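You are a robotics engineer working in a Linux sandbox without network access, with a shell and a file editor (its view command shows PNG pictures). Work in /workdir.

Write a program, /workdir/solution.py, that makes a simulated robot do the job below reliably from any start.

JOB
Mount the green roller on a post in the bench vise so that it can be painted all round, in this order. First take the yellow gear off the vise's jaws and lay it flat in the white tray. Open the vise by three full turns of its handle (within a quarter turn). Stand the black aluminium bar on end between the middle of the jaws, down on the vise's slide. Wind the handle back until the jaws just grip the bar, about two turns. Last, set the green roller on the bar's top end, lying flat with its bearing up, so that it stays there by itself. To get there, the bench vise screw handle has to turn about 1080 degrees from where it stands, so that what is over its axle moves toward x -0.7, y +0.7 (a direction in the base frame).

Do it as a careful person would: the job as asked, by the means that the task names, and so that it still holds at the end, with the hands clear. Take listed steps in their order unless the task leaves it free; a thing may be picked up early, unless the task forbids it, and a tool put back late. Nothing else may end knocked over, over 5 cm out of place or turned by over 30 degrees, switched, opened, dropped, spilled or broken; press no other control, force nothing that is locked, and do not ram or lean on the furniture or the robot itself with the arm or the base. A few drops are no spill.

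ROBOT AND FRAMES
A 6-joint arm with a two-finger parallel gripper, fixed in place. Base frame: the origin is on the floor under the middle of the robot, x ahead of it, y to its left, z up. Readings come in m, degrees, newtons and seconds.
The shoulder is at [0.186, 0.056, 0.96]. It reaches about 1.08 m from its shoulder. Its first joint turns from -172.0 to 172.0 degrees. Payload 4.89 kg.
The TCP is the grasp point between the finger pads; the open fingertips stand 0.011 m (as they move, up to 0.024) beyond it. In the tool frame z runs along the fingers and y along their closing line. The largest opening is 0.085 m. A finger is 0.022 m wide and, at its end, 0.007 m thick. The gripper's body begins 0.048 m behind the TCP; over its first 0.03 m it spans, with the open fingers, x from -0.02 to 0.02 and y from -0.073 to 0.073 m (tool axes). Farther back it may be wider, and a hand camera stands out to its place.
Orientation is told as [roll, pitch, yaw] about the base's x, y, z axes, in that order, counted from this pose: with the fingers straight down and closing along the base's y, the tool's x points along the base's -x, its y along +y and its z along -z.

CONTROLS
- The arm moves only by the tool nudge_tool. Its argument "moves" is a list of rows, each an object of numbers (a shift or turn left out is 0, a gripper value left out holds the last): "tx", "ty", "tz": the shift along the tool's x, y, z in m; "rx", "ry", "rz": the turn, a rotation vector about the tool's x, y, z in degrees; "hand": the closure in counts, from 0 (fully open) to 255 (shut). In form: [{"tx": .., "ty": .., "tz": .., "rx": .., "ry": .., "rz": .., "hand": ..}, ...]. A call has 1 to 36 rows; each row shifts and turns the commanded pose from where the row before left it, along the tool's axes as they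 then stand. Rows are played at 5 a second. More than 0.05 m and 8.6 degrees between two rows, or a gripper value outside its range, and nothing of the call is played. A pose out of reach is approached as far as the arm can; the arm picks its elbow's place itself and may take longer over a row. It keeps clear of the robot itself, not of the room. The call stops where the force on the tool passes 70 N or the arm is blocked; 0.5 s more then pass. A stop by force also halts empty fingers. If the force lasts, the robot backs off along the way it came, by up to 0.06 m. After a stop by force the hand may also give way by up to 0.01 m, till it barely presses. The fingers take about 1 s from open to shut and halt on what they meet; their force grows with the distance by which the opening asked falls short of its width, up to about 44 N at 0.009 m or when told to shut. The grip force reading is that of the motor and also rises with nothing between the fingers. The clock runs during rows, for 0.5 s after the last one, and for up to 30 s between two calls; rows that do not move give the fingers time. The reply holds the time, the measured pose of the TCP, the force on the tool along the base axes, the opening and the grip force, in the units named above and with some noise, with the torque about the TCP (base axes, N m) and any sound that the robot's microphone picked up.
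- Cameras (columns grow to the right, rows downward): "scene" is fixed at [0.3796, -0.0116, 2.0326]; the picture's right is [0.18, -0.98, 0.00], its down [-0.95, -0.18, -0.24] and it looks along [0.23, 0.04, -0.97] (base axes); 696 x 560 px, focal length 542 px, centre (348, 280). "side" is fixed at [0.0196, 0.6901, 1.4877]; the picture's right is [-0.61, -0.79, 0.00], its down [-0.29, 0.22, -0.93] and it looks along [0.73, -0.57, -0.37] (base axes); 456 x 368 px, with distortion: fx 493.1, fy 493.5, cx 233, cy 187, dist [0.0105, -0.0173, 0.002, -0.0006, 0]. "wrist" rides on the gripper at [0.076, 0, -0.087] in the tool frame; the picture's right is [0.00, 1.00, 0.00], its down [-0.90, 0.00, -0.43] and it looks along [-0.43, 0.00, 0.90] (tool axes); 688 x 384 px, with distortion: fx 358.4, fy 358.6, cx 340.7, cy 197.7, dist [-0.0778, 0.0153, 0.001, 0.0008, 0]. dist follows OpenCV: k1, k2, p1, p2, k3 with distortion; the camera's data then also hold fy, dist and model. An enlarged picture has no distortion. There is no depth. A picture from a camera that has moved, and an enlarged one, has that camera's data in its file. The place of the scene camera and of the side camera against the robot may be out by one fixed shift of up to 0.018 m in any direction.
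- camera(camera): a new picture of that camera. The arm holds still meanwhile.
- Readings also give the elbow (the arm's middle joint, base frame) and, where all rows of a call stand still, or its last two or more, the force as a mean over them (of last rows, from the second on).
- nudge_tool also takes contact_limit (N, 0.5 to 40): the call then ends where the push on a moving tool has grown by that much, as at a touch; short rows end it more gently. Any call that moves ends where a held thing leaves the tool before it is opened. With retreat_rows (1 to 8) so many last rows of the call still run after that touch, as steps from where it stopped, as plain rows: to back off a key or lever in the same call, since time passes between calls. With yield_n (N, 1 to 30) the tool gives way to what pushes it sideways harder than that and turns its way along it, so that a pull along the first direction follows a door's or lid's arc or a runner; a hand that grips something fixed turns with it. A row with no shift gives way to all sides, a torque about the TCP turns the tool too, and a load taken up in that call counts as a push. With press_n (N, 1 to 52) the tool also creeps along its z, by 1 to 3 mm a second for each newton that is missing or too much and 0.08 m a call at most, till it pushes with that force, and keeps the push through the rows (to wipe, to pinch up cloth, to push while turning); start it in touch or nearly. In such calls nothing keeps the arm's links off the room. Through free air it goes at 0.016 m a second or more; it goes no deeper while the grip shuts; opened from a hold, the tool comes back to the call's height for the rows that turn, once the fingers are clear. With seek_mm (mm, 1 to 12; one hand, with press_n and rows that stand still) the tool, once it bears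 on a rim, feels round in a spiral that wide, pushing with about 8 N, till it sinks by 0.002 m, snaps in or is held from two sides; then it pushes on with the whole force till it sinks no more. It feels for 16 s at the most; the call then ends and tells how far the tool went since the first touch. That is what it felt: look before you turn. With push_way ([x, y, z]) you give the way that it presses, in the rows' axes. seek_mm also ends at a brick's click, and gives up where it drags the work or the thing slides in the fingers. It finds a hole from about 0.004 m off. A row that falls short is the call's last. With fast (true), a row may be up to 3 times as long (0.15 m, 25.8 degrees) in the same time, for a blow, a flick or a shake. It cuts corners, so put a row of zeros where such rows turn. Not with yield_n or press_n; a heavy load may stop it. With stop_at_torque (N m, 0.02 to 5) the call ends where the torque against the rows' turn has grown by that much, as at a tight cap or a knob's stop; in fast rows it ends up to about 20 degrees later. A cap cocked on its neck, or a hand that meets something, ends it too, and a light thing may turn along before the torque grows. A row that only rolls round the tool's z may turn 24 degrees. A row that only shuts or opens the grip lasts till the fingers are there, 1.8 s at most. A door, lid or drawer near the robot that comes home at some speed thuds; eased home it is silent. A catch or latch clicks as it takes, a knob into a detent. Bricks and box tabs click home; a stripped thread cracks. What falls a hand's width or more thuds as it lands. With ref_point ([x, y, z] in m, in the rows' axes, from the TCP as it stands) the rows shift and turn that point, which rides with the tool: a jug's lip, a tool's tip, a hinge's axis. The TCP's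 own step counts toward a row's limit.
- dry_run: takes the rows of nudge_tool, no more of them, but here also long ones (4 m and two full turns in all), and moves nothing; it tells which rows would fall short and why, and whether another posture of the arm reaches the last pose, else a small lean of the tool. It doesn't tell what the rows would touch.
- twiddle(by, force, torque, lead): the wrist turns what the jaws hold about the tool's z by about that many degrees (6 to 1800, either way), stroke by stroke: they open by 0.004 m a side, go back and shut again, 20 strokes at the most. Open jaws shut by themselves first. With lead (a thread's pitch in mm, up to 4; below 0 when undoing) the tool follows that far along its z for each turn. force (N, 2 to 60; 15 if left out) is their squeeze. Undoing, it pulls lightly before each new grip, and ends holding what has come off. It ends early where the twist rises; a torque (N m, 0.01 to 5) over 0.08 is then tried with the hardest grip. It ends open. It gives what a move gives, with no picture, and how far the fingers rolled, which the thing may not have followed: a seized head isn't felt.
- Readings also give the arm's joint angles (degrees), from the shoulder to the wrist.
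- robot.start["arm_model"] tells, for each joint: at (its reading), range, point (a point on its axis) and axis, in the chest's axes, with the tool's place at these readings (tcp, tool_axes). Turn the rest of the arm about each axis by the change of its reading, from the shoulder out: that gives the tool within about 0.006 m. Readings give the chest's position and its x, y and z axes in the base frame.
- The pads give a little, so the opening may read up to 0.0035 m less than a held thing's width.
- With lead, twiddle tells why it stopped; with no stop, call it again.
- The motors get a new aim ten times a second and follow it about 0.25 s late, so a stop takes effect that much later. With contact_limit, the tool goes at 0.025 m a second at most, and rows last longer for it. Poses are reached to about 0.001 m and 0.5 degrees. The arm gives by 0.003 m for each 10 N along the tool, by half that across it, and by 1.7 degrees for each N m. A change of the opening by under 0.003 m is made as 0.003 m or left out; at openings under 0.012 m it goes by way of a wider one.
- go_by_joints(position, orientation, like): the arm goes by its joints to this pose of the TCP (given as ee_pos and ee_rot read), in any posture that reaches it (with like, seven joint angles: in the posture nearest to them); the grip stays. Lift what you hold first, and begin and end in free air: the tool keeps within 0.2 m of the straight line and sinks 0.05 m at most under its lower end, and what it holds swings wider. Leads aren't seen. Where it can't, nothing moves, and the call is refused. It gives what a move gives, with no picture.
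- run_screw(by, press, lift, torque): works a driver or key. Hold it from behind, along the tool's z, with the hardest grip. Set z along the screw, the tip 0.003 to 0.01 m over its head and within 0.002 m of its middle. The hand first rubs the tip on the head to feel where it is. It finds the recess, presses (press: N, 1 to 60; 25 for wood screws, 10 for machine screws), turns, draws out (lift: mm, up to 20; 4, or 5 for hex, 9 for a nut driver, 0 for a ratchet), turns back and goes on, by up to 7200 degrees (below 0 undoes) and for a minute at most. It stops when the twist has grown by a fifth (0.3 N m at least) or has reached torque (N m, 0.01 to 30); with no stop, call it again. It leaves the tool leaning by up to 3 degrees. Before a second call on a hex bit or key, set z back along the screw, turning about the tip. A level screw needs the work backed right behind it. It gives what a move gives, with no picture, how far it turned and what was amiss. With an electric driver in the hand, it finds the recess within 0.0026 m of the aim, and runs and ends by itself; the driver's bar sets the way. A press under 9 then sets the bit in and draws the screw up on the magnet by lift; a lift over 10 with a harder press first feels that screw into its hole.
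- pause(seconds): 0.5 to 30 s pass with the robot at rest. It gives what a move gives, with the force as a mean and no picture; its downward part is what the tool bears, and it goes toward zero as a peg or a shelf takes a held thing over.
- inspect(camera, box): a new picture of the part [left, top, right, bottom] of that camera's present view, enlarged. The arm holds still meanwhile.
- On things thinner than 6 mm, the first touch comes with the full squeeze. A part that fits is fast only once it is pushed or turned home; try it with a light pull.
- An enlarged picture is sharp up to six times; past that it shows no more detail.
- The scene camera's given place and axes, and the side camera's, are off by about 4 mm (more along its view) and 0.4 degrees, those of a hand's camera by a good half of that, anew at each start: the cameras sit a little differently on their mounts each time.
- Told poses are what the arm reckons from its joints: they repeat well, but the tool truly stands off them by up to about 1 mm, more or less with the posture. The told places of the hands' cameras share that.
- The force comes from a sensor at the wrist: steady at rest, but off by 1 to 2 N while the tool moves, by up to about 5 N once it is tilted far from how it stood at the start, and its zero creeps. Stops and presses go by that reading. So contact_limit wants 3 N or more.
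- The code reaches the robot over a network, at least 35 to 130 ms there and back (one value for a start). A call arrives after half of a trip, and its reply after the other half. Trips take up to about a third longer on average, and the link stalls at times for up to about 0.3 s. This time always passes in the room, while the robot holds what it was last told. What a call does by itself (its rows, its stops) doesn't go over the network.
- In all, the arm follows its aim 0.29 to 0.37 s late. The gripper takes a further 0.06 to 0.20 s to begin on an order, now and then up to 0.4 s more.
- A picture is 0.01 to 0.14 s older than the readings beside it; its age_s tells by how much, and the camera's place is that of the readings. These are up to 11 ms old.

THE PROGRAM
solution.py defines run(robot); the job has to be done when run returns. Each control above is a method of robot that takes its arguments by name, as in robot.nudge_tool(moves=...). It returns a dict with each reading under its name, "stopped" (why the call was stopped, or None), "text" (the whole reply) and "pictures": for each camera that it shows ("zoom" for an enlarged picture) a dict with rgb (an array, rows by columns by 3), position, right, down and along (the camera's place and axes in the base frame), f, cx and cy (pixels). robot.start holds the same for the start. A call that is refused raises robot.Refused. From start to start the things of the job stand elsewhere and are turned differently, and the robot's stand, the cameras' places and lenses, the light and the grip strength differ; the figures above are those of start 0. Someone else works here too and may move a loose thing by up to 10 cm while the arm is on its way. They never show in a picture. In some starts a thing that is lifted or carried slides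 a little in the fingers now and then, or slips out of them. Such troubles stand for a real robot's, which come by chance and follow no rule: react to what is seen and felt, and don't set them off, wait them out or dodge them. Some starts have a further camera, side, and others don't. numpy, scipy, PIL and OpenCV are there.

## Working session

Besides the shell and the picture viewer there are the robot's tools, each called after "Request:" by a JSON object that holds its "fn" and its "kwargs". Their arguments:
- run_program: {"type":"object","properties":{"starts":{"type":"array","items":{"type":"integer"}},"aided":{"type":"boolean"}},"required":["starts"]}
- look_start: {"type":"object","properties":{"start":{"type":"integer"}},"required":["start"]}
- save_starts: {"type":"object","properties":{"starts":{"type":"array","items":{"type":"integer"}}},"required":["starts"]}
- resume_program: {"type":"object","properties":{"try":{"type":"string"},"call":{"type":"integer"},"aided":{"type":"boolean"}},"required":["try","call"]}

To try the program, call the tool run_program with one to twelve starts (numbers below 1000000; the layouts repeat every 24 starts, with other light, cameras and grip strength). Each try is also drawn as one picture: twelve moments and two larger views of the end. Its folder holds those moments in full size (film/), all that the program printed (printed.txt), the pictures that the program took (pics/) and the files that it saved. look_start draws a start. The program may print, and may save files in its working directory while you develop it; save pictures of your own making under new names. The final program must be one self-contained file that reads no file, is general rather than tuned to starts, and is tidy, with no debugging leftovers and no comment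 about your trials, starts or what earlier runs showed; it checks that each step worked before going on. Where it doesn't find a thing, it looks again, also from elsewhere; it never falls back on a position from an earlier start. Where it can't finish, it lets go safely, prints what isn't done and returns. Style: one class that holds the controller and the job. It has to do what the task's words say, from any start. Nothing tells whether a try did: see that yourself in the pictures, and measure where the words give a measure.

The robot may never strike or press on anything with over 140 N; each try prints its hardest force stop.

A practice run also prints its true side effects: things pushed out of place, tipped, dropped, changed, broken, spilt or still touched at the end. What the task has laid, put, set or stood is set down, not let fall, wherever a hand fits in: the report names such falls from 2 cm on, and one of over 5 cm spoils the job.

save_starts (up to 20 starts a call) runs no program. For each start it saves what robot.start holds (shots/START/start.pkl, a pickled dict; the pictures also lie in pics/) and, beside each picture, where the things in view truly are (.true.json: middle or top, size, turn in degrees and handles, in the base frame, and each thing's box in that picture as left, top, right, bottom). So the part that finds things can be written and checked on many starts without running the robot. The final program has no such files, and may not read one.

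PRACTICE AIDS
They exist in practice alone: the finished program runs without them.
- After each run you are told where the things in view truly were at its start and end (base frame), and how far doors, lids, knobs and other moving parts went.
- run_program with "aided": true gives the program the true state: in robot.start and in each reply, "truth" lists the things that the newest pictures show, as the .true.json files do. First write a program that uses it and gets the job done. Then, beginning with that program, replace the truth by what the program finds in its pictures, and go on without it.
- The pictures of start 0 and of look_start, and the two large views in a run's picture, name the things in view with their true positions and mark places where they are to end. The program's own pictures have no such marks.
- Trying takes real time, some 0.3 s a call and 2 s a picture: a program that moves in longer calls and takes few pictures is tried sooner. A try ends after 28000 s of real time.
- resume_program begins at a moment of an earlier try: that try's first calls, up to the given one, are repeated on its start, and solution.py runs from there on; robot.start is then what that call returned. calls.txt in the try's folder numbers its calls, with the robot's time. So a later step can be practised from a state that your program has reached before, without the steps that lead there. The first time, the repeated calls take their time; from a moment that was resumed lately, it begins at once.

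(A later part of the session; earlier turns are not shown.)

```bash
cd /workdir; ls; ls src dev runs; wc -l src/* dev/*.py; cat src/a_head.py src/b_geom.py
```

```text
dev
pics
runs
shots
solution.py
src
start0
summ.py
summ2.py
v
dev:
chk.py
dims.py
e1.py
e2.py
fake.py
helper.py
job_aided.py
kin.py
kin_only.py
lay.py
offl.py
ov.py
probe1.py
s3.py
show.py
t2.py
tri.py
vis.py

runs:
003_start9
004_start7
006_start2
007_start2
008_start0
008_start1
008_start16
008_start22
008_start4
008_start8
009_start1
010_start17

src:
a_head.py
b_geom.py
c_motion.py
d_plan.py
   79 src/a_head.py
  250 src/b_geom.py
   74 src/c_motion.py
  171 src/d_plan.py
    9 dev/chk.py
   60 dev/dims.py
   21 dev/e1.py
   36 dev/e2.py
   18 dev/fake.py
   46 dev/helper.py
  139 dev/job_aided.py
   38 dev/kin.py
   30 dev/kin_only.py
    6 dev/lay.py
   33 dev/offl.py
   36 dev/ov.py
   36 dev/probe1.py
    5 dev/s3.py
   11 dev/show.py
   25 dev/t2.py
   26 dev/tri.py
   29 dev/vis.py
 1178 total
"""Mount the green roller on a post in the bench vise.

Poses are 4 x 4 matrices in the vise frame: its origin lies on the floor under the
middle of the fixed jaw's face, x runs along the screw toward the handle, y toward
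the back of the bench and z up.  Lengths are in m and angles in degrees.
"""
import itertools

import cv2
import numpy as np
from scipy.ndimage import map_coordinates
from scipy.optimize import least_squares
from scipy.spatial.transform import Rotation


class ViseJob:
    """The controller and the job."""

    # The arm.
    UPPER_ARM, FOREARM, SIDE_STEP, WRIST, TOOL = 0.425, 0.392, 0.134, 0.100, 0.242
    JOINTS = [0, 1, 3, 4, 5, 6]
    JOINT_LOW = np.array([-160.0, -25.0, 9.0, -60.0, 14.0, -171.0])
    JOINT_HIGH = np.array([160.0, 105.0, 152.0, 265.0, 160.0, 171.0])
    FINGERS_DOWN = np.diag([-1.0, 1.0, -1.0, 1.0])
    FULL_OPENING = 0.085
    CAMERA_AT, CAMERA_AIM = np.array([0.076, 0.0, -0.087]), np.array([-0.431, 0.0, 0.902])

    # The vise and the things.
    BENCH_Z, SLIDE_Z, AXLE_Z, JAW_Z = 0.885, 0.965, 0.970, 1.042
    PITCH = 0.004
    HANDLE_X = 0.071
    HANDLE_LENGTH, HANDLE_RADIUS, CRANK_RADIUS = 0.140, 0.0045, 0.090
    BAR_LENGTH, BAR_WIDTH = 0.120, 0.020
    GEAR_RADIUS, GEAR_DISC, GEAR_HEIGHT, HUB_RADIUS = 0.026, 0.008, 0.018, 0.009
    ROLLER_RADIUS, ROLLER_HEIGHT, BEARING_TOP = 0.025, 0.016, 0.022
    TRAY_HALF, TRAY_HEIGHT, TRAY_FLOOR = np.array([0.065, 0.055]), 0.040, 0.004
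    WIDTH = {"gear": 2 * HUB_RADIUS, "bar": BAR_WIDTH, "roller": 2 * ROLLER_RADIUS}

    # What stands fixed round the vise, as (name, lowest corner, highest corner).
    FIXTURES = [
        ("bench", (-1.10, -0.056, 0.0), (0.055, 0.70, BENCH_Z)),
        ("vise", (-0.125, -0.055, BENCH_Z), (0.023, 0.055, 0.925)),
        ("vise", (-0.138, -0.030, 0.920), (-0.018, 0.030, 0.983)),
        ("vise", (-0.080, -0.030, 0.970), (-0.025, 0.030, 1.036)),
        ("vise", (-0.040, -0.030, 1.010), (0.0, 0.030, JAW_Z)),
        ("vise", (-0.0055, -0.045, 1.017), (0.0, 0.045, JAW_Z)),
        ("printer", (-0.396, 0.079, BENCH_Z), (-0.070, 0.55, 0.927)),
        ("printer", (-0.309, 0.074, 0.920), (-0.291, 0.10, 0.938)),
        ("printer", (-0.189, 0.074, 0.920), (-0.171, 0.10, 0.938)),
        ("printer", (-0.352, 0.096, 0.920), (-0.122, 0.38, 0.970)),
        ("printer", (-0.490, 0.230, BENCH_Z), (0.010, 0.45, 1.36)),
        ("printer", (-1.00, 0.085, BENCH_Z), (-0.541, 0.55, 1.48)),
        ("printer", (-0.550, 0.100, 1.33), (-0.470, 0.55, 1.42)),
        ("chair", (-0.75, -0.57, 0.0), (-0.31, -0.42, 0.96)),
        ("chair", (-0.75, -0.50, 0.0), (-0.28, 0.0, 0.58)),
        ("floor", (0.05, -0.15, 0.0), (0.80, 0.70, 0.68)),
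        ("wall", (-1.50, -1.50, 0.0), (-1.08, 0.70, 2.5)),
        ("wall", (-1.50, 0.60, 0.0), (1.50, 0.90, 2.5)),
    ]
    # The parts that the screw moves, with x counted from the moving jaw's face.
    SLIDING_PARTS = [
        ("vise", (-0.2175, -0.017, 0.929), (0.020, 0.017, SLIDE_Z)),
        ("vise", (0.0, -0.045, 1.017), (0.0055, 0.045, JAW_Z)),
        ("vise", (0.0, -0.030, 1.005), (0.042, 0.030, JAW_Z)),
        ("vise", (0.016, -0.030, 0.918), (0.058, 0.030, 1.010)),
        ("vise", (0.050, -0.022, 0.948), (0.084, 0.022, 0.992)),
    ]

    def __init__(self, robot):
        self.robot = robot
        self.reading = robot.start
        self.shoulder = np.add(robot.start["chest position"], robot.start["arm_model"]["point"][0])
        self.vise = np.eye(4)       # the vise frame in the base frame
        self.jaw_gap = 0.016
        self.handle_angle = 0.0     # from hanging down, rising as the vise opens
        self.things = {}            # name: pose of the middle of its underside (bar: of its middle)
        self.held = None            # (name, its pose in the tool frame)
        self.random = np.random.default_rng(0)

    # ------------------------------------------------------------------ geometry

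    @staticmethod
    def turn(axis, degrees):
        """Turns about x (0), y (1) or z (2); an array of angles gives a stack of poses."""
        angle = np.radians(degrees)
        pose = np.tile(np.eye(4), np.shape(angle) + (1, 1))
        i, j = (axis + 1) % 3, (axis + 2) % 3
        pose[..., i, i] = pose[..., j, j] = np.cos(angle)
        pose[..., j, i] = np.sin(angle)
        pose[..., i, j] = -np.sin(angle)
        return pose

    @staticmethod
    def shift(x=0.0, y=0.0, z=0.0):
        """A shift; arrays give a stack of poses."""
        step = np.stack(np.broadcast_arrays(x, y, z), -1)
        pose = np.tile(np.eye(4), step.shape[:-1] + (1, 1))
        pose[..., :3, 3] = step
        return pose

    @staticmethod
    def apply(pose, points):
        return np.asarray(points) @ np.swapaxes(pose[..., :3, :3], -1, -2) + pose[..., None, :3, 3]

    @staticmethod
    def wrap(degrees, period=360.0):
        return (degrees + period / 2) % period - period / 2

    @staticmethod
    def yaw(pose, axis=0):
        return np.degrees(np.arctan2(pose[..., 1, axis], pose[..., 0, axis]))

    @staticmethod
    def difference(a, b):
        """The shift and the rotation vector that lead from pose a to pose b, in a's axes."""
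        step = np.linalg.inv(a) @ b
        return step[..., :3, 3], Rotation.from_matrix(step[..., :3, :3]).as_rotvec(degrees=True)

    def attitude(self, heading, tilt):
        """Level fingers that lean from straight down toward the camera's side, which faces `heading`."""
        return self.turn(2, np.add(heading, 180.0)) @ self.turn(1, tilt) @ self.FINGERS_DOWN

    def line(self, corners, step=0.02, turn_step=6.0):
        """Poses along straight lines through the corners, without the first."""
        poses = []
        for a, b in zip(corners, corners[1:]):
            move, spin = self.difference(a, b)
            count = int(max(np.linalg.norm(move) / step, np.linalg.norm(spin) / turn_step)) + 1
            share = np.linspace(0, 1, count + 1)[1:, None]
            part = self.shift(*(share * move).T)
            part[:, :3, :3] = Rotation.from_rotvec(share * spin, degrees=True).as_matrix()
            poses.extend(a @ part)
        return np.array(poses)

    # ---------------------------------------------------------------- kinematics

    @property
    def tool_in_base(self):
        roll, pitch, yaw = self.reading["ee_rot"]
        return (self.shift(*self.reading["ee_pos"]) @ self.turn(2, yaw) @ self.turn(1, pitch)
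                @ self.turn(0, roll) @ self.FINGERS_DOWN)

    @property
    def tool(self):
        return np.linalg.inv(self.vise) @ self.tool_in_base

    @property
    def joints(self):
        return np.array(self.reading["joint angles"], float)[self.JOINTS]

    @property
    def arm_base(self):
        return np.linalg.inv(self.vise) @ self.shift(*self.shoulder)

    def links(self, joints):
        """The frames of upper arm, forearm, first and second wrist link, and of the tool."""
        q = np.moveaxis(np.asarray(joints, float), -1, 0)
        upper = self.arm_base @ self.turn(2, q[0]) @ self.turn(1, q[1])
        fore = upper @ self.shift(z=self.UPPER_ARM) @ self.turn(1, q[2])
        wrist = fore @ self.shift(y=self.SIDE_STEP, z=self.FOREARM) @ self.turn(1, -q[3])
        hand = wrist @ self.shift(self.WRIST) @ self.turn(0, 90 - q[4])
        tool = hand @ self.shift(z=-self.TOOL) @ self.turn(2, -q[5]) @ self.FINGERS_DOWN
        return upper, fore, wrist, hand, tool

    def solve_joints(self, poses):
        """Joint angles (elbow up) for tool poses, and whether each can be reached."""
        tool = np.linalg.inv(self.arm_base) @ poses
        x, y = np.moveaxis(tool[..., :2, 3] - self.TOOL * tool[..., :2, 2], -1, 0)
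        side = np.arcsin(np.minimum(self.SIDE_STEP / np.hypot(x, y), 1))
        swing = self.wrap(np.degrees(np.arctan2(y, x) - side))
        hand = self.turn(2, -swing) @ tool @ self.FINGERS_DOWN @ self.shift(z=self.TOOL)
        pitch = np.degrees(np.arctan2(hand[..., 0, 2], hand[..., 2, 2]))
        bend = np.degrees(np.arcsin(np.clip(hand[..., 1, 2], -1, 1)))
        roll = -self.yaw(self.turn(0, bend) @ self.turn(1, -pitch) @ hand)
        ahead = hand[..., 0, 3] - self.WRIST * np.cos(np.radians(pitch))
        up = hand[..., 2, 3] + self.WRIST * np.sin(np.radians(pitch))
        a, b = self.UPPER_ARM, self.FOREARM
        elbow = np.arccos(np.clip((ahead ** 2 + up ** 2 - a * a - b * b) / (2 * a * b), -1, 1))
        lean = np.degrees(np.arctan2(ahead, up) - np.arctan2(b * np.sin(elbow), a + b * np.cos(elbow)))
        elbow = np.degrees(elbow)
        q = np.stack([swing, lean, elbow, (lean + elbow - pitch + 76) % 360 - 76, bend + 90, roll], -1)
        return q, ((q > self.JOINT_LOW) & (q < self.JOINT_HIGH)).all(-1) & (self.off_mast(q) > 0)

    def off_mast(self, joints):
        """How far the first joint may swing before the arm meets the mast on its stand, or the mast's head."""
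        swing, lean, elbow = np.moveaxis(joints[..., :3], -1, 0)
        wrist = self.UPPER_ARM * np.cos(np.radians(lean)) + self.FOREARM * np.cos(np.radians(lean + elbow))
        least = np.maximum(np.interp(lean, (25, 30, 40, 45, 50, 60), (-107, -110, -114, -119, -127, -148)),
                           np.interp(wrist, (0.49, 0.53, 0.62), (-150, -85, -65)))
        return np.minimum(swing - least, np.interp(lean, (-20, -10, 20), (75, 87, 124)) - swing)

    # ---------------------------------------------------------------- collisions

    @staticmethod
    def beads(rods):
        """Rows of (x, y, z, radius) that fill rods given as (end, end, radius)."""
        rows = []
        for a, b, radius in rods:
            count = int(np.linalg.norm(np.subtract(b, a)) / max(1.2 * radius, 0.006)) + 2
            rows.append(np.c_[np.linspace(a, b, count), np.full(count, radius)])
        return np.vstack(rows)

    @staticmethod
    def fingertip(opening):
        """How far the fingertips stand beyond the TCP."""
        return 0.024 - 0.013 * ((opening - 0.009) / 0.076) ** 2

    def hand_beads(self, opening):
        """The fingers, their links, the body and the camera, in the tool frame."""
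        y, tip = opening / 2, self.fingertip(opening)
        knuckle = (0.056 + min(0.007, 0.16 * opening), -0.064 - 0.3 * opening)
        rods = [((x, y + 0.0035, tip - 0.0035), (x, y + 0.0035, tip - 0.034), 0.0035)
                for x in (-0.0075, 0, 0.0075)]
        for s in (-1, 1):
            rods += [((0.0045 * s, y + 0.0095, tip - 0.010), (0.0045 * s, y + 0.0095, tip - 0.036), 0.0035),
                     ((0.008 * s, y + 0.008, tip - 0.046), (0.008 * s, y + 0.022, tip - 0.054), 0.0075),
                     ((0.007 * s, y + 0.022, tip - 0.054), (0.007 * s, *knuckle), 0.008),
                     ((0.013 * s, y + 0.007, tip - 0.044), (0.013 * s, 0.013, -0.080), 0.007)]
        rods += [((0, *knuckle), (0, 0.030, -0.095), 0.012), ((0, 0.012, -0.064), (0, 0.024, -0.085), 0.017)]
        finger = self.beads(rods)
        body = self.beads([((0, 0, -0.125), (0, 0, -0.20), 0.046),
                           ((-0.048, -0.022, -0.089), (-0.048, 0.022, -0.089), 0.011),
                           ((-0.045, -0.020, -0.113), (-0.045, 0.020, -0.113), 0.016),
                           ((0.081, -0.005, -0.100), (0.081, 0.005, -0.100), 0.024)])
        return np.vstack([finger, finger * (1, -1, 1, 1), body])

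    def thing_beads(self, name):
        if name == "bar":
            end = self.BAR_LENGTH / 2 - 0.005
            return self.beads([((-end, y, z), (end, y, z), 0.006)
                               for y in (-0.005, 0.005) for z in (-0.005, 0.005)])
        radius, half = {"gear": (self.GEAR_RADIUS, self.GEAR_DISC / 2),
                        "roller": (self.ROLLER_RADIUS, self.ROLLER_HEIGHT / 2)}[name]
        ring = self.apply(self.turn(2, np.arange(0, 360, 20)), [(radius - half, 0, half)])[:, 0]
        return np.c_[np.vstack([ring, (0, 0, half)]), np.full(len(ring) + 1, half)]

    def arm_beads(self, frames):
        """The beads of each arm link for the frames that `links` gives, with room to spare."""
        side = self.SIDE_STEP
        shapes = [[((0, side, 0), (0, side, self.UPPER_ARM), 0.072)],
                  [((0, side, 0), (0, 0, 0), 0.075), ((0, 0.007, 0), (0, 0.007, self.FOREARM), 0.058)],
                  [((0, -side - 0.01, 0), (0, 0, 0), 0.06), ((-0.02, 0, 0), (self.WRIST, 0, 0), 0.06)],
                  [((0, 0, 0.02), (0, 0, -0.06), 0.058)]]
        return [self.place(frame, self.beads(rods)) for frame, rods in zip(frames, shapes)]

    def place(self, poses, beads):
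        points = self.apply(poses, beads[:, :3])
        return np.concatenate([points, np.broadcast_to(beads[:, 3:], points.shape[:-1] + (1,))], -1)

    def obstacles(self, skip=()):
        """Boxes as (pose, lowest corner, highest corner)."""
        boxes = [(name, np.eye(4), low, high) for name, low, high in self.FIXTURES]
        boxes += [(name, self.shift(self.jaw_gap), low, high) for name, low, high in self.SLIDING_PARTS]
        handle = self.shift(self.jaw_gap + self.HANDLE_X, 0, self.AXLE_Z) @ self.turn(0, self.handle_angle)
        boxes.append(("handle", handle, (-0.008, -0.008, -self.HANDLE_LENGTH - 0.005), (0.008, 0.008, 0.025)))
        for name, pose in self.things.items():
            if name == "tray":
                (x, y), top, wall = self.TRAY_HALF, self.TRAY_HEIGHT, 0.004
                boxes += [(name, pose @ self.turn(2, angle), (a - wall, -b, 0), (a, b, top))
                          for angle, a, b in ((0, x, y), (90, y, x), (180, x, y), (270, y, x))]
            elif name == "bar":
                half = np.array([self.BAR_LENGTH, self.BAR_WIDTH, self.BAR_WIDTH]) / 2
                boxes.append((name, pose, -half, half))
            else:
                radius, top = {"gear": (self.GEAR_RADIUS, self.GEAR_HEIGHT),
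                               "roller": (self.ROLLER_RADIUS, self.BEARING_TOP)}[name]
                boxes += [(name, pose @ self.turn(2, angle), (-radius, -0.6 * radius, 0), (radius, 0.6 * radius, top))
                          for angle in (0, 60, 120)]
        return [box[1:] for box in boxes if box[0] not in skip]

    def overhangs(self, beads, skip):
        """For each obstacle, how far the beads' middles lie outside it along each of its axes, and its top."""
        points = np.ascontiguousarray(beads.reshape(-1, 4)[:, :3].T, np.float32)
        for pose, low, high in self.obstacles(skip):
            axes, half = pose[:3, :3], np.subtract(high, low) / 2
            middle = np.add(low, high) / 2 + pose[:3, 3] @ axes
            outside = np.float32(axes.T) @ points
            outside -= np.float32(middle[:, None])
            np.abs(outside, out=outside)
            outside -= np.float32(half[:, None])
            yield np.maximum(outside, 0, out=outside), axes, axes[2] @ middle + np.abs(axes[2]) @ half

    def distance(self, beads, skip=()):
        """How far each set of beads stays from the obstacles."""
        squares = np.inf
        for outside, _, _ in self.overhangs(beads, skip):
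            squares = np.minimum(squares, np.einsum("ij,ij->j", outside, outside))
        return (np.sqrt(squares).reshape(beads.shape[:-1]) - beads[..., 3]).min(-1)

    def rise_needed(self, beads, skip=()):
        """How far each set of beads must be raised to pass over what lies below or just beside it."""
        heights, radii = beads.reshape(-1, 4)[:, 2:].T
        ground = np.zeros(len(heights))
        for outside, axes, top in self.overhangs(beads, skip):
            aside = np.linalg.norm(outside[np.abs(axes[2]) < 0.1], axis=0)
            ground[(aside < radii + 0.007) & (ground < top)] = top
        return (ground + radii - heights).reshape(beads.shape[:-1]).max(-1)

    def clearance(self, joints, opening, held=None, skip=()):
        """How far arm, hand and load stay from the room and from the robot's own body."""
        frames = self.links(joints)
        hand = self.hand_beads(opening)
        if held:
            hand = np.vstack([hand, self.place(held[1], self.thing_beads(held[0]))])
            skip = (*skip, held[0])
        arm = self.arm_beads(frames)
        room = self.distance(np.concatenate([*arm, self.place(frames[-1], hand)], -2), skip)
        ball = self.place(frames[-1], np.array([(0, 0, -0.045, 0.085), (0.07, 0, -0.10, 0.035)]))
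        column = self.place(self.arm_base + 0 * frames[0], self.beads([((0, 0, 0), (0, 0, -0.3), 0.12)]))
        body = np.concatenate([arm[0], arm[1], column], -2)
        apart = np.linalg.norm(ball[..., :, None, :3] - body[..., None, :, :3], axis=-1)
        own = (apart - ball[..., :, None, 3] - body[..., None, :, 3]).min((-1, -2))
        return np.minimum(room, own + 0.02)

    def room_at(self, poses, opening, held=None, skip=()):
        """The clearance at tool poses; -1 where they are out of reach."""
        joints, reached = self.solve_joints(poses)
        room = np.full(reached.shape, -1.0)
        if reached.any():
            room[reached] = self.clearance(joints[reached], opening, held, skip)
        return room

    def room_along(self, poses, opening, held=None, skip=()):
        """The least clearance along a path; -1 if the arm cannot follow it smoothly."""
        joints, reached = self.solve_joints(poses)
        if not reached.all() or (len(poses) > 1 and np.abs(np.diff(joints, axis=0)).max() > 30):
            return -1.0
        return self.clearance(joints, opening, held, skip).min()
```

```bash
cd /workdir; cat src/c_motion.py src/d_plan.py
```

```text
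    # -------------------------------------------------------------------- motion

    @property
    def opening(self):
        return float(np.clip(self.reading["finger_gap"], 0, self.FULL_OPENING))

    def play(self, poses, **options):
        """Lead the tool through the poses; gives the reason if it was stopped."""
        for first in range(0, len(poses), 36):
            part = np.concatenate([[self.tool], poses[first:first + 36]])
            steps = np.hstack(self.difference(part[:-1], part[1:]))
            rows = [dict(zip(("tx", "ty", "tz", "rx", "ry", "rz"), map(float, step))) for step in steps]
            self.reading = self.robot.nudge_tool(moves=rows, **options)
            if self.reading["stopped"]:
                return self.reading["stopped"]
        return None

    def move(self, *corners, step=0.02, **options):
        return self.play(self.line([self.tool, *corners], step), **options)

    def set_hand(self, opening):
        counts = int(round(255 * (1 - np.clip(opening / self.FULL_OPENING, 0, 1))))
        self.reading = self.robot.nudge_tool(moves=[{"hand": counts}, {"hand": counts}])

    def force(self):
        """The force on the resting tool."""
        self.reading = self.robot.pause(seconds=0.5)
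        return self.vise[:3, :3].T @ self.reading["contact_force"]

    def joint_path(self, corners, step, turn_step):
        """Joint angles along straight lines in joint space, with short steps of the tool."""
        path = []
        for a, b in zip(corners, corners[1:]):
            poses = self.links(np.linspace(a, b, 21))[-1]
            move, spin = (np.linalg.norm(part, axis=1).max() for part in self.difference(poses[:-1], poses[1:]))
            count = int(20 * max(move / step, spin / turn_step)) + 1
            path.extend(np.linspace(a, b, count + 1)[1:])

    def route(self, goal):
        """Corners in joint space that lead through free air to the goal's joint angles."""
        start = self.joints
        ends = self.clearance(np.array([start, goal]), self.opening, self.held)

        def free(corners):
            path = self.joint_path(corners, 0.015, 6.0)
            points = self.links(path)[-1][:, :3, 3]
            needed = np.minimum(0.03, np.minimum(
                ends[0] - 0.003 + 0.15 * np.linalg.norm(points - self.tool[:3, 3], axis=1),
                ends[1] - 0.003 + 0.15 * np.linalg.norm(points - points[-1], axis=1)))
            return (self.clearance(path, self.opening, self.held) > needed).all()

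        if free([start, goal]):
            return [start, goal]
        for attempt in range(300):
            shares = [0.5] if attempt < 4 else np.sort(self.random.uniform(-0.2, 1.2, 2).clip(0, 1))
            vias = [start + share * (goal - start) - (0, 8 + 8 * (attempt % 4), 0, 0, 0, 0)
                    + self.random.normal(0, min(30, attempt / 3), 6) * (0.5, 0.5, 1, 1, 1, 1) for share in shares]
            corners = [start, *np.clip(vias, self.JOINT_LOW, self.JOINT_HIGH), goal]
            if free(corners):
                return corners
        raise RuntimeError("found no free way for the arm")

    def travel(self, pose):
        """Go to the pose through free air."""
        goal, reached = self.solve_joints(pose)
        if not reached:
            raise RuntimeError("a pose is out of reach")
        for _ in range(3):
            stopped = self.play(self.links(self.joint_path(self.route(goal), 0.04, 7.5))[-1])
            if not stopped and np.linalg.norm(self.difference(self.tool, pose)[0]) < 0.005:
                return
        raise RuntimeError(f"the arm did not get through ({stopped})")

    # ------------------------------------------------------------ grips and ways

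    def grip_opening(self, name, spare):
        return min(self.WIDTH[name] + 2 * spare, self.FULL_OPENING)

    def pinch(self, name, point, heading, tilt, roll=0.0):
        """Tool poses whose pads close round `point` with their lowest corner level with it."""
        tip, lean = self.fingertip(self.WIDTH[name]), np.radians(tilt)
        drop = tip * np.cos(lean) + 0.011 * np.abs(np.sin(lean))
        ahead = (tip - 0.005) * np.sin(lean) - 0.006 * np.clip(np.divide(tilt, 45), -1, 1) * np.cos(lean)
        return (self.shift(*np.moveaxis(point, -1, 0)) @ self.turn(2, heading) @ self.turn(0, roll)
                @ self.shift(-ahead, 0, drop) @ self.attitude(0, tilt))

    def viewpoint(self, pose, point, distance=0.23):
        """Tool poses, turned like `pose`, from which the hand's camera looks at the point."""
        view = pose.copy()
        view[..., :3, 3] = point - pose[..., :3, :3] @ (self.CAMERA_AT + distance * self.CAMERA_AIM)
        return view

    def carry_path(self, start, end, held, spin):
        """A low way for a load between two tool poses, on which it turns by `spin` about the vertical.

        The load goes along a straight line as seen from above, and no higher than it must.
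        """
        name, grip = held
        first, last = (start @ grip)[:3, 3], (end @ grip)[:3, 3]
        tip_over = self.difference(start, self.turn(2, -spin) @ end)[1]
        count = int(max(np.linalg.norm(last - first) / 0.02, (abs(spin) + np.linalg.norm(tip_over)) / 6)) + 3
        share = np.linspace(0, 1, count)[:, None]
        poses = np.tile(np.eye(4), (count, 1, 1))
        poses[:, :3, :3] = start[:3, :3] @ Rotation.from_rotvec(share * tip_over, degrees=True).as_matrix()
        poses = self.turn(2, share[:, 0] * spin) @ poses
        poses[:, :3, 3] = first + share * (last - first) - (poses @ grip)[:, :3, 3]
        beads = np.vstack([self.hand_beads(self.WIDTH[name]), self.place(grip, self.thing_beads(name))])
        height = poses[:, 2, 3] + self.rise_needed(self.place(poses, beads), (name,)) + 0.012
        steps = np.abs(np.arange(count) - np.arange(count)[:, None])
        poses[:, 2, 3] = (height - 0.018 * np.maximum(steps - 1, 0)).max(1)
        return poses

    def way(self, start, end, held):
        """The carry path that turns the short way round if it can, else the long way, or None."""
        spin = self.wrap(self.yaw(end, 1) - self.yaw(start, 1))
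        lift = self.shift(z=0.004)
        for spin in (spin, spin - np.copysign(360, spin))[:1 + (abs(spin) > 60)]:
            path = self.carry_path(start, end, held, spin)
            uprights = self.line([path[0], lift @ start], 0.008), self.line([path[-1], lift @ end], 0.008)
            if (self.room_along(path, self.WIDTH[held[0]], held) > 0.004
                    and min(self.room_along(part, self.WIDTH[held[0]], held) for part in uprights) > 0.0003):
                return path
        return None

    def rate(self, poses, name, spare):
        """The cost of standing at tool poses with the fingers round a thing: infinite if they cannot."""
        opening = self.grip_opening(name, spare)
        room = self.room_at(poses, opening, skip=(name, "bench"))
        fits = room > 0.001
        for lift, needed in ((0.0, 0.0), (0.015, 0.001), (0.035, 0.001)):
            fits[fits] = self.room_at(self.shift(z=lift) @ poses[fits], opening, skip=(name,)) > needed
        joints = self.solve_joints(poses)[0]
        to_limit = np.minimum(joints - self.JOINT_LOW, self.JOINT_HIGH - joints)
        cost = 4 * np.exp(-room.clip(0) / 0.004) + 2 * np.exp(-to_limit.clip(0) / 6).sum(-1)
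        return np.where(fits, cost, np.inf)

    def rate_grasps(self, poses, name):
        """The cost of grasps, with that of the look at the thing that goes before."""
        cost = self.rate(poses, name, 0.003)
        fits = np.isfinite(cost)
        views = self.viewpoint(poses[fits], self.things[name][:3, 3])
        fits[fits] = self.room_at(views, self.FULL_OPENING) > 0.010
        steepness = -(poses[:, 2, :3] @ self.CAMERA_AIM)
        return np.where(fits, cost + 3 * (1 - steepness), np.inf)

    def choose(self, name, costs, grasps, releases):
        """The cheapest grasp and release that have a way between them, or None."""
        wrist_travel = np.abs(self.solve_joints(grasps)[0] - self.solve_joints(releases)[0])[:, 3:].sum(1)
        for index in np.argsort(costs + wrist_travel / 120)[:min(150, np.isfinite(costs).sum())]:
            grasp, release = grasps[index], releases[index]
            if self.way(grasp, release, (name, np.linalg.inv(grasp) @ self.things[name])) is not None:
                return grasp, release
        return None

    def plan_disc(self, name, spots, spot_costs):
        """How to take the gear or the roller so that it can be laid flat at one of the spots."""
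        lift = np.array([0, 0, self.GEAR_DISC + 0.001 if name == "gear" else 0.002])
        headings = np.arange(0, 360, 7.5)
        options = []
        for tilt in (-46, -41, -35, -28, -20, -10, 0, 10, 20, 28, 35, 41, 46, 51, 56, 61):
            grasps = self.pinch(name, self.things[name][:3, 3] + lift, headings, tilt)
            releases = self.pinch(name, spots[:, None] + lift, headings, tilt).reshape(-1, 4, 4)
            take = self.rate_grasps(grasps, name)
            leave = self.rate(releases, name, 0.004) + np.repeat(spot_costs, len(headings))
            i, j = np.array(list(itertools.product(np.argsort(take)[:24:3], np.argsort(leave)[:6]))).T
            options.append((take[i] + leave[j] + abs(tilt) / 60, grasps[i], releases[j]))
        return self.choose(name, *map(np.concatenate, zip(*options)))

    def tray_spots(self):
        """Places for the gear on the tray's floor, and the cost of each for lying near a wall."""
        free = self.TRAY_HALF - self.GEAR_RADIUS - 0.012
        shares = np.array(list(itertools.product((-1, -0.5, 0, 0.5, 1), repeat=2)))
        spots = np.c_[shares * free, np.full(len(shares), self.TRAY_FLOOR)]
        return self.apply(self.things["tray"], spots), 1.5 * (shares ** 2).sum(1)

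    def bar_grasps(self, offsets, tilts, heights, rolls=(0,)):
        """Grasps of the lying bar, the bar's pose for each with x toward its far end, and their costs."""
        bar = self.things["bar"]
        end, facing, offset, tilt, height, roll = np.array(list(itertools.product(
            (0, 180), (0, 180), offsets, tilts, heights, rolls))).T
        lying = self.shift(*bar[:3, 3]) @ self.turn(2, self.yaw(bar) + end)
        points = (lying @ self.shift(-offset, 0, height - self.BAR_WIDTH / 2))[:, :3, 3]
        poses = self.pinch("bar", points, self.yaw(lying) + facing, tilt, roll)
        return poses, lying, self.rate_grasps(poses, "bar") + 200 * height + np.abs(roll) / 8

    def standing_bar(self, heading):
        """The bar's pose on the slide, its x axis down and its z axis toward `heading`."""
        middle = self.shift(self.jaw_gap / 2, 0, self.SLIDE_Z + self.BAR_LENGTH / 2)
        return middle @ self.turn(2, heading) @ self.turn(1, 90)

    def plan_bar(self):
        """How to take the lying bar by one end so that it can be stood between the jaws."""
        grasps, lying, take = self.bar_grasps((0.032, 0.042), np.arange(-50, 61, 10), (0.002, 0.006))
        options = []
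        for heading, across in ((90, 0), (270, 0), (0, 2), (180, 2)):
            releases = self.standing_bar(heading) @ np.linalg.inv(lying) @ grasps
            options.append((take + self.rate(releases, "bar", 0.006) + across, grasps, releases))
        return self.choose("bar", *map(np.concatenate, zip(*options)))

    def plan_bar_shift(self):
        """How to draw the bar out to an open part of the bench, from where it can be stood up."""
        bar = self.things["bar"]
        grasps, _, take = self.bar_grasps((0.0, 0.025, 0.048), (-30, -15, 0, 15, 30, 45), (0.003, 0.008, 0.012),
                                          (-20, -13, -7, 0, 7, 13, 20))
        goals = [self.shift(x, y, bar[2, 3]) @ self.turn(2, self.yaw(bar) + spin)
                 for x in (-0.30, -0.34, -0.38) for y in (0.0, -0.015) for spin in (0, -25, 25, -50, 50, -75, 75)]
        effort = [np.linalg.norm(move) / 0.1 + abs(spin[2]) / 40
                  for move, spin in (self.difference(bar, goal) for goal in goals)]
        for index in np.argsort(effort):
            goal = goals[index]
            if self.distance(self.place(goal, self.thing_beads("bar")), ("bar", "bench")) < 0.015:
                continue
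            self.things["bar"] = goal
            useful = self.plan_bar() is not None
            self.things["bar"] = bar
            releases = goal @ np.linalg.inv(bar) @ grasps
            for best in np.argsort(take)[:min(40, np.isfinite(take).sum()) * useful]:
                track = self.shift(z=0.004) @ self.line([grasps[best], releases[best]], 0.008)
                if (self.room_along(track, self.WIDTH["bar"], ("bar", np.linalg.inv(grasps[best]) @ bar)) > 0.0005
                        and np.isfinite(self.rate(releases[best:best + 1], "bar", 0.004)[0])):
                    return grasps[best], releases[best]
        return None

    def crank_poses(self, attitude, angles, jaw_gaps, back=0.0):
        """Tool poses that put the shut fingertips just through the plane in which the handle turns."""
        angles = np.radians(angles)
        crossing = self.shift(jaw_gaps + self.HANDLE_X + back, self.CRANK_RADIUS * np.sin(angles),
                              self.AXLE_Z - self.CRANK_RADIUS * np.cos(angles))
        return crossing @ attitude @ self.shift(z=0.013 / abs(attitude[0, 2]) - self.fingertip(0))

    def plan_crank(self):
        """The attitude, nearest to square on, in which the fingers can go all round the axle."""
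        options = [(np.hypot(heading, tilt - 76) + abs(roll) / 15,
                    self.attitude(180 + heading, tilt) @ self.turn(2, roll))
                   for heading in range(-48, 17, 8) for tilt in (84, 76, 68, 60, 52) for roll in (0, 90, -90, 180)]
        angles = np.arange(0, 361, 15)
        for _, attitude in sorted(options, key=lambda option: option[0]):
            rings = [self.crank_poses(attitude, angles, self.jaw_gap, back) for back in (0.0, 0.02, 0.04)]
            joints = self.solve_joints(np.array(rings))[0]
            if (joints[..., 4].min() > 16.5 and joints[..., 2].min() > 18
                    and min(self.room_along(ring, 0.0, skip=("handle",)) for ring in rings) > 0.005):
                return attitude
        raise RuntimeError("the hand cannot go round the handle's axle")
```

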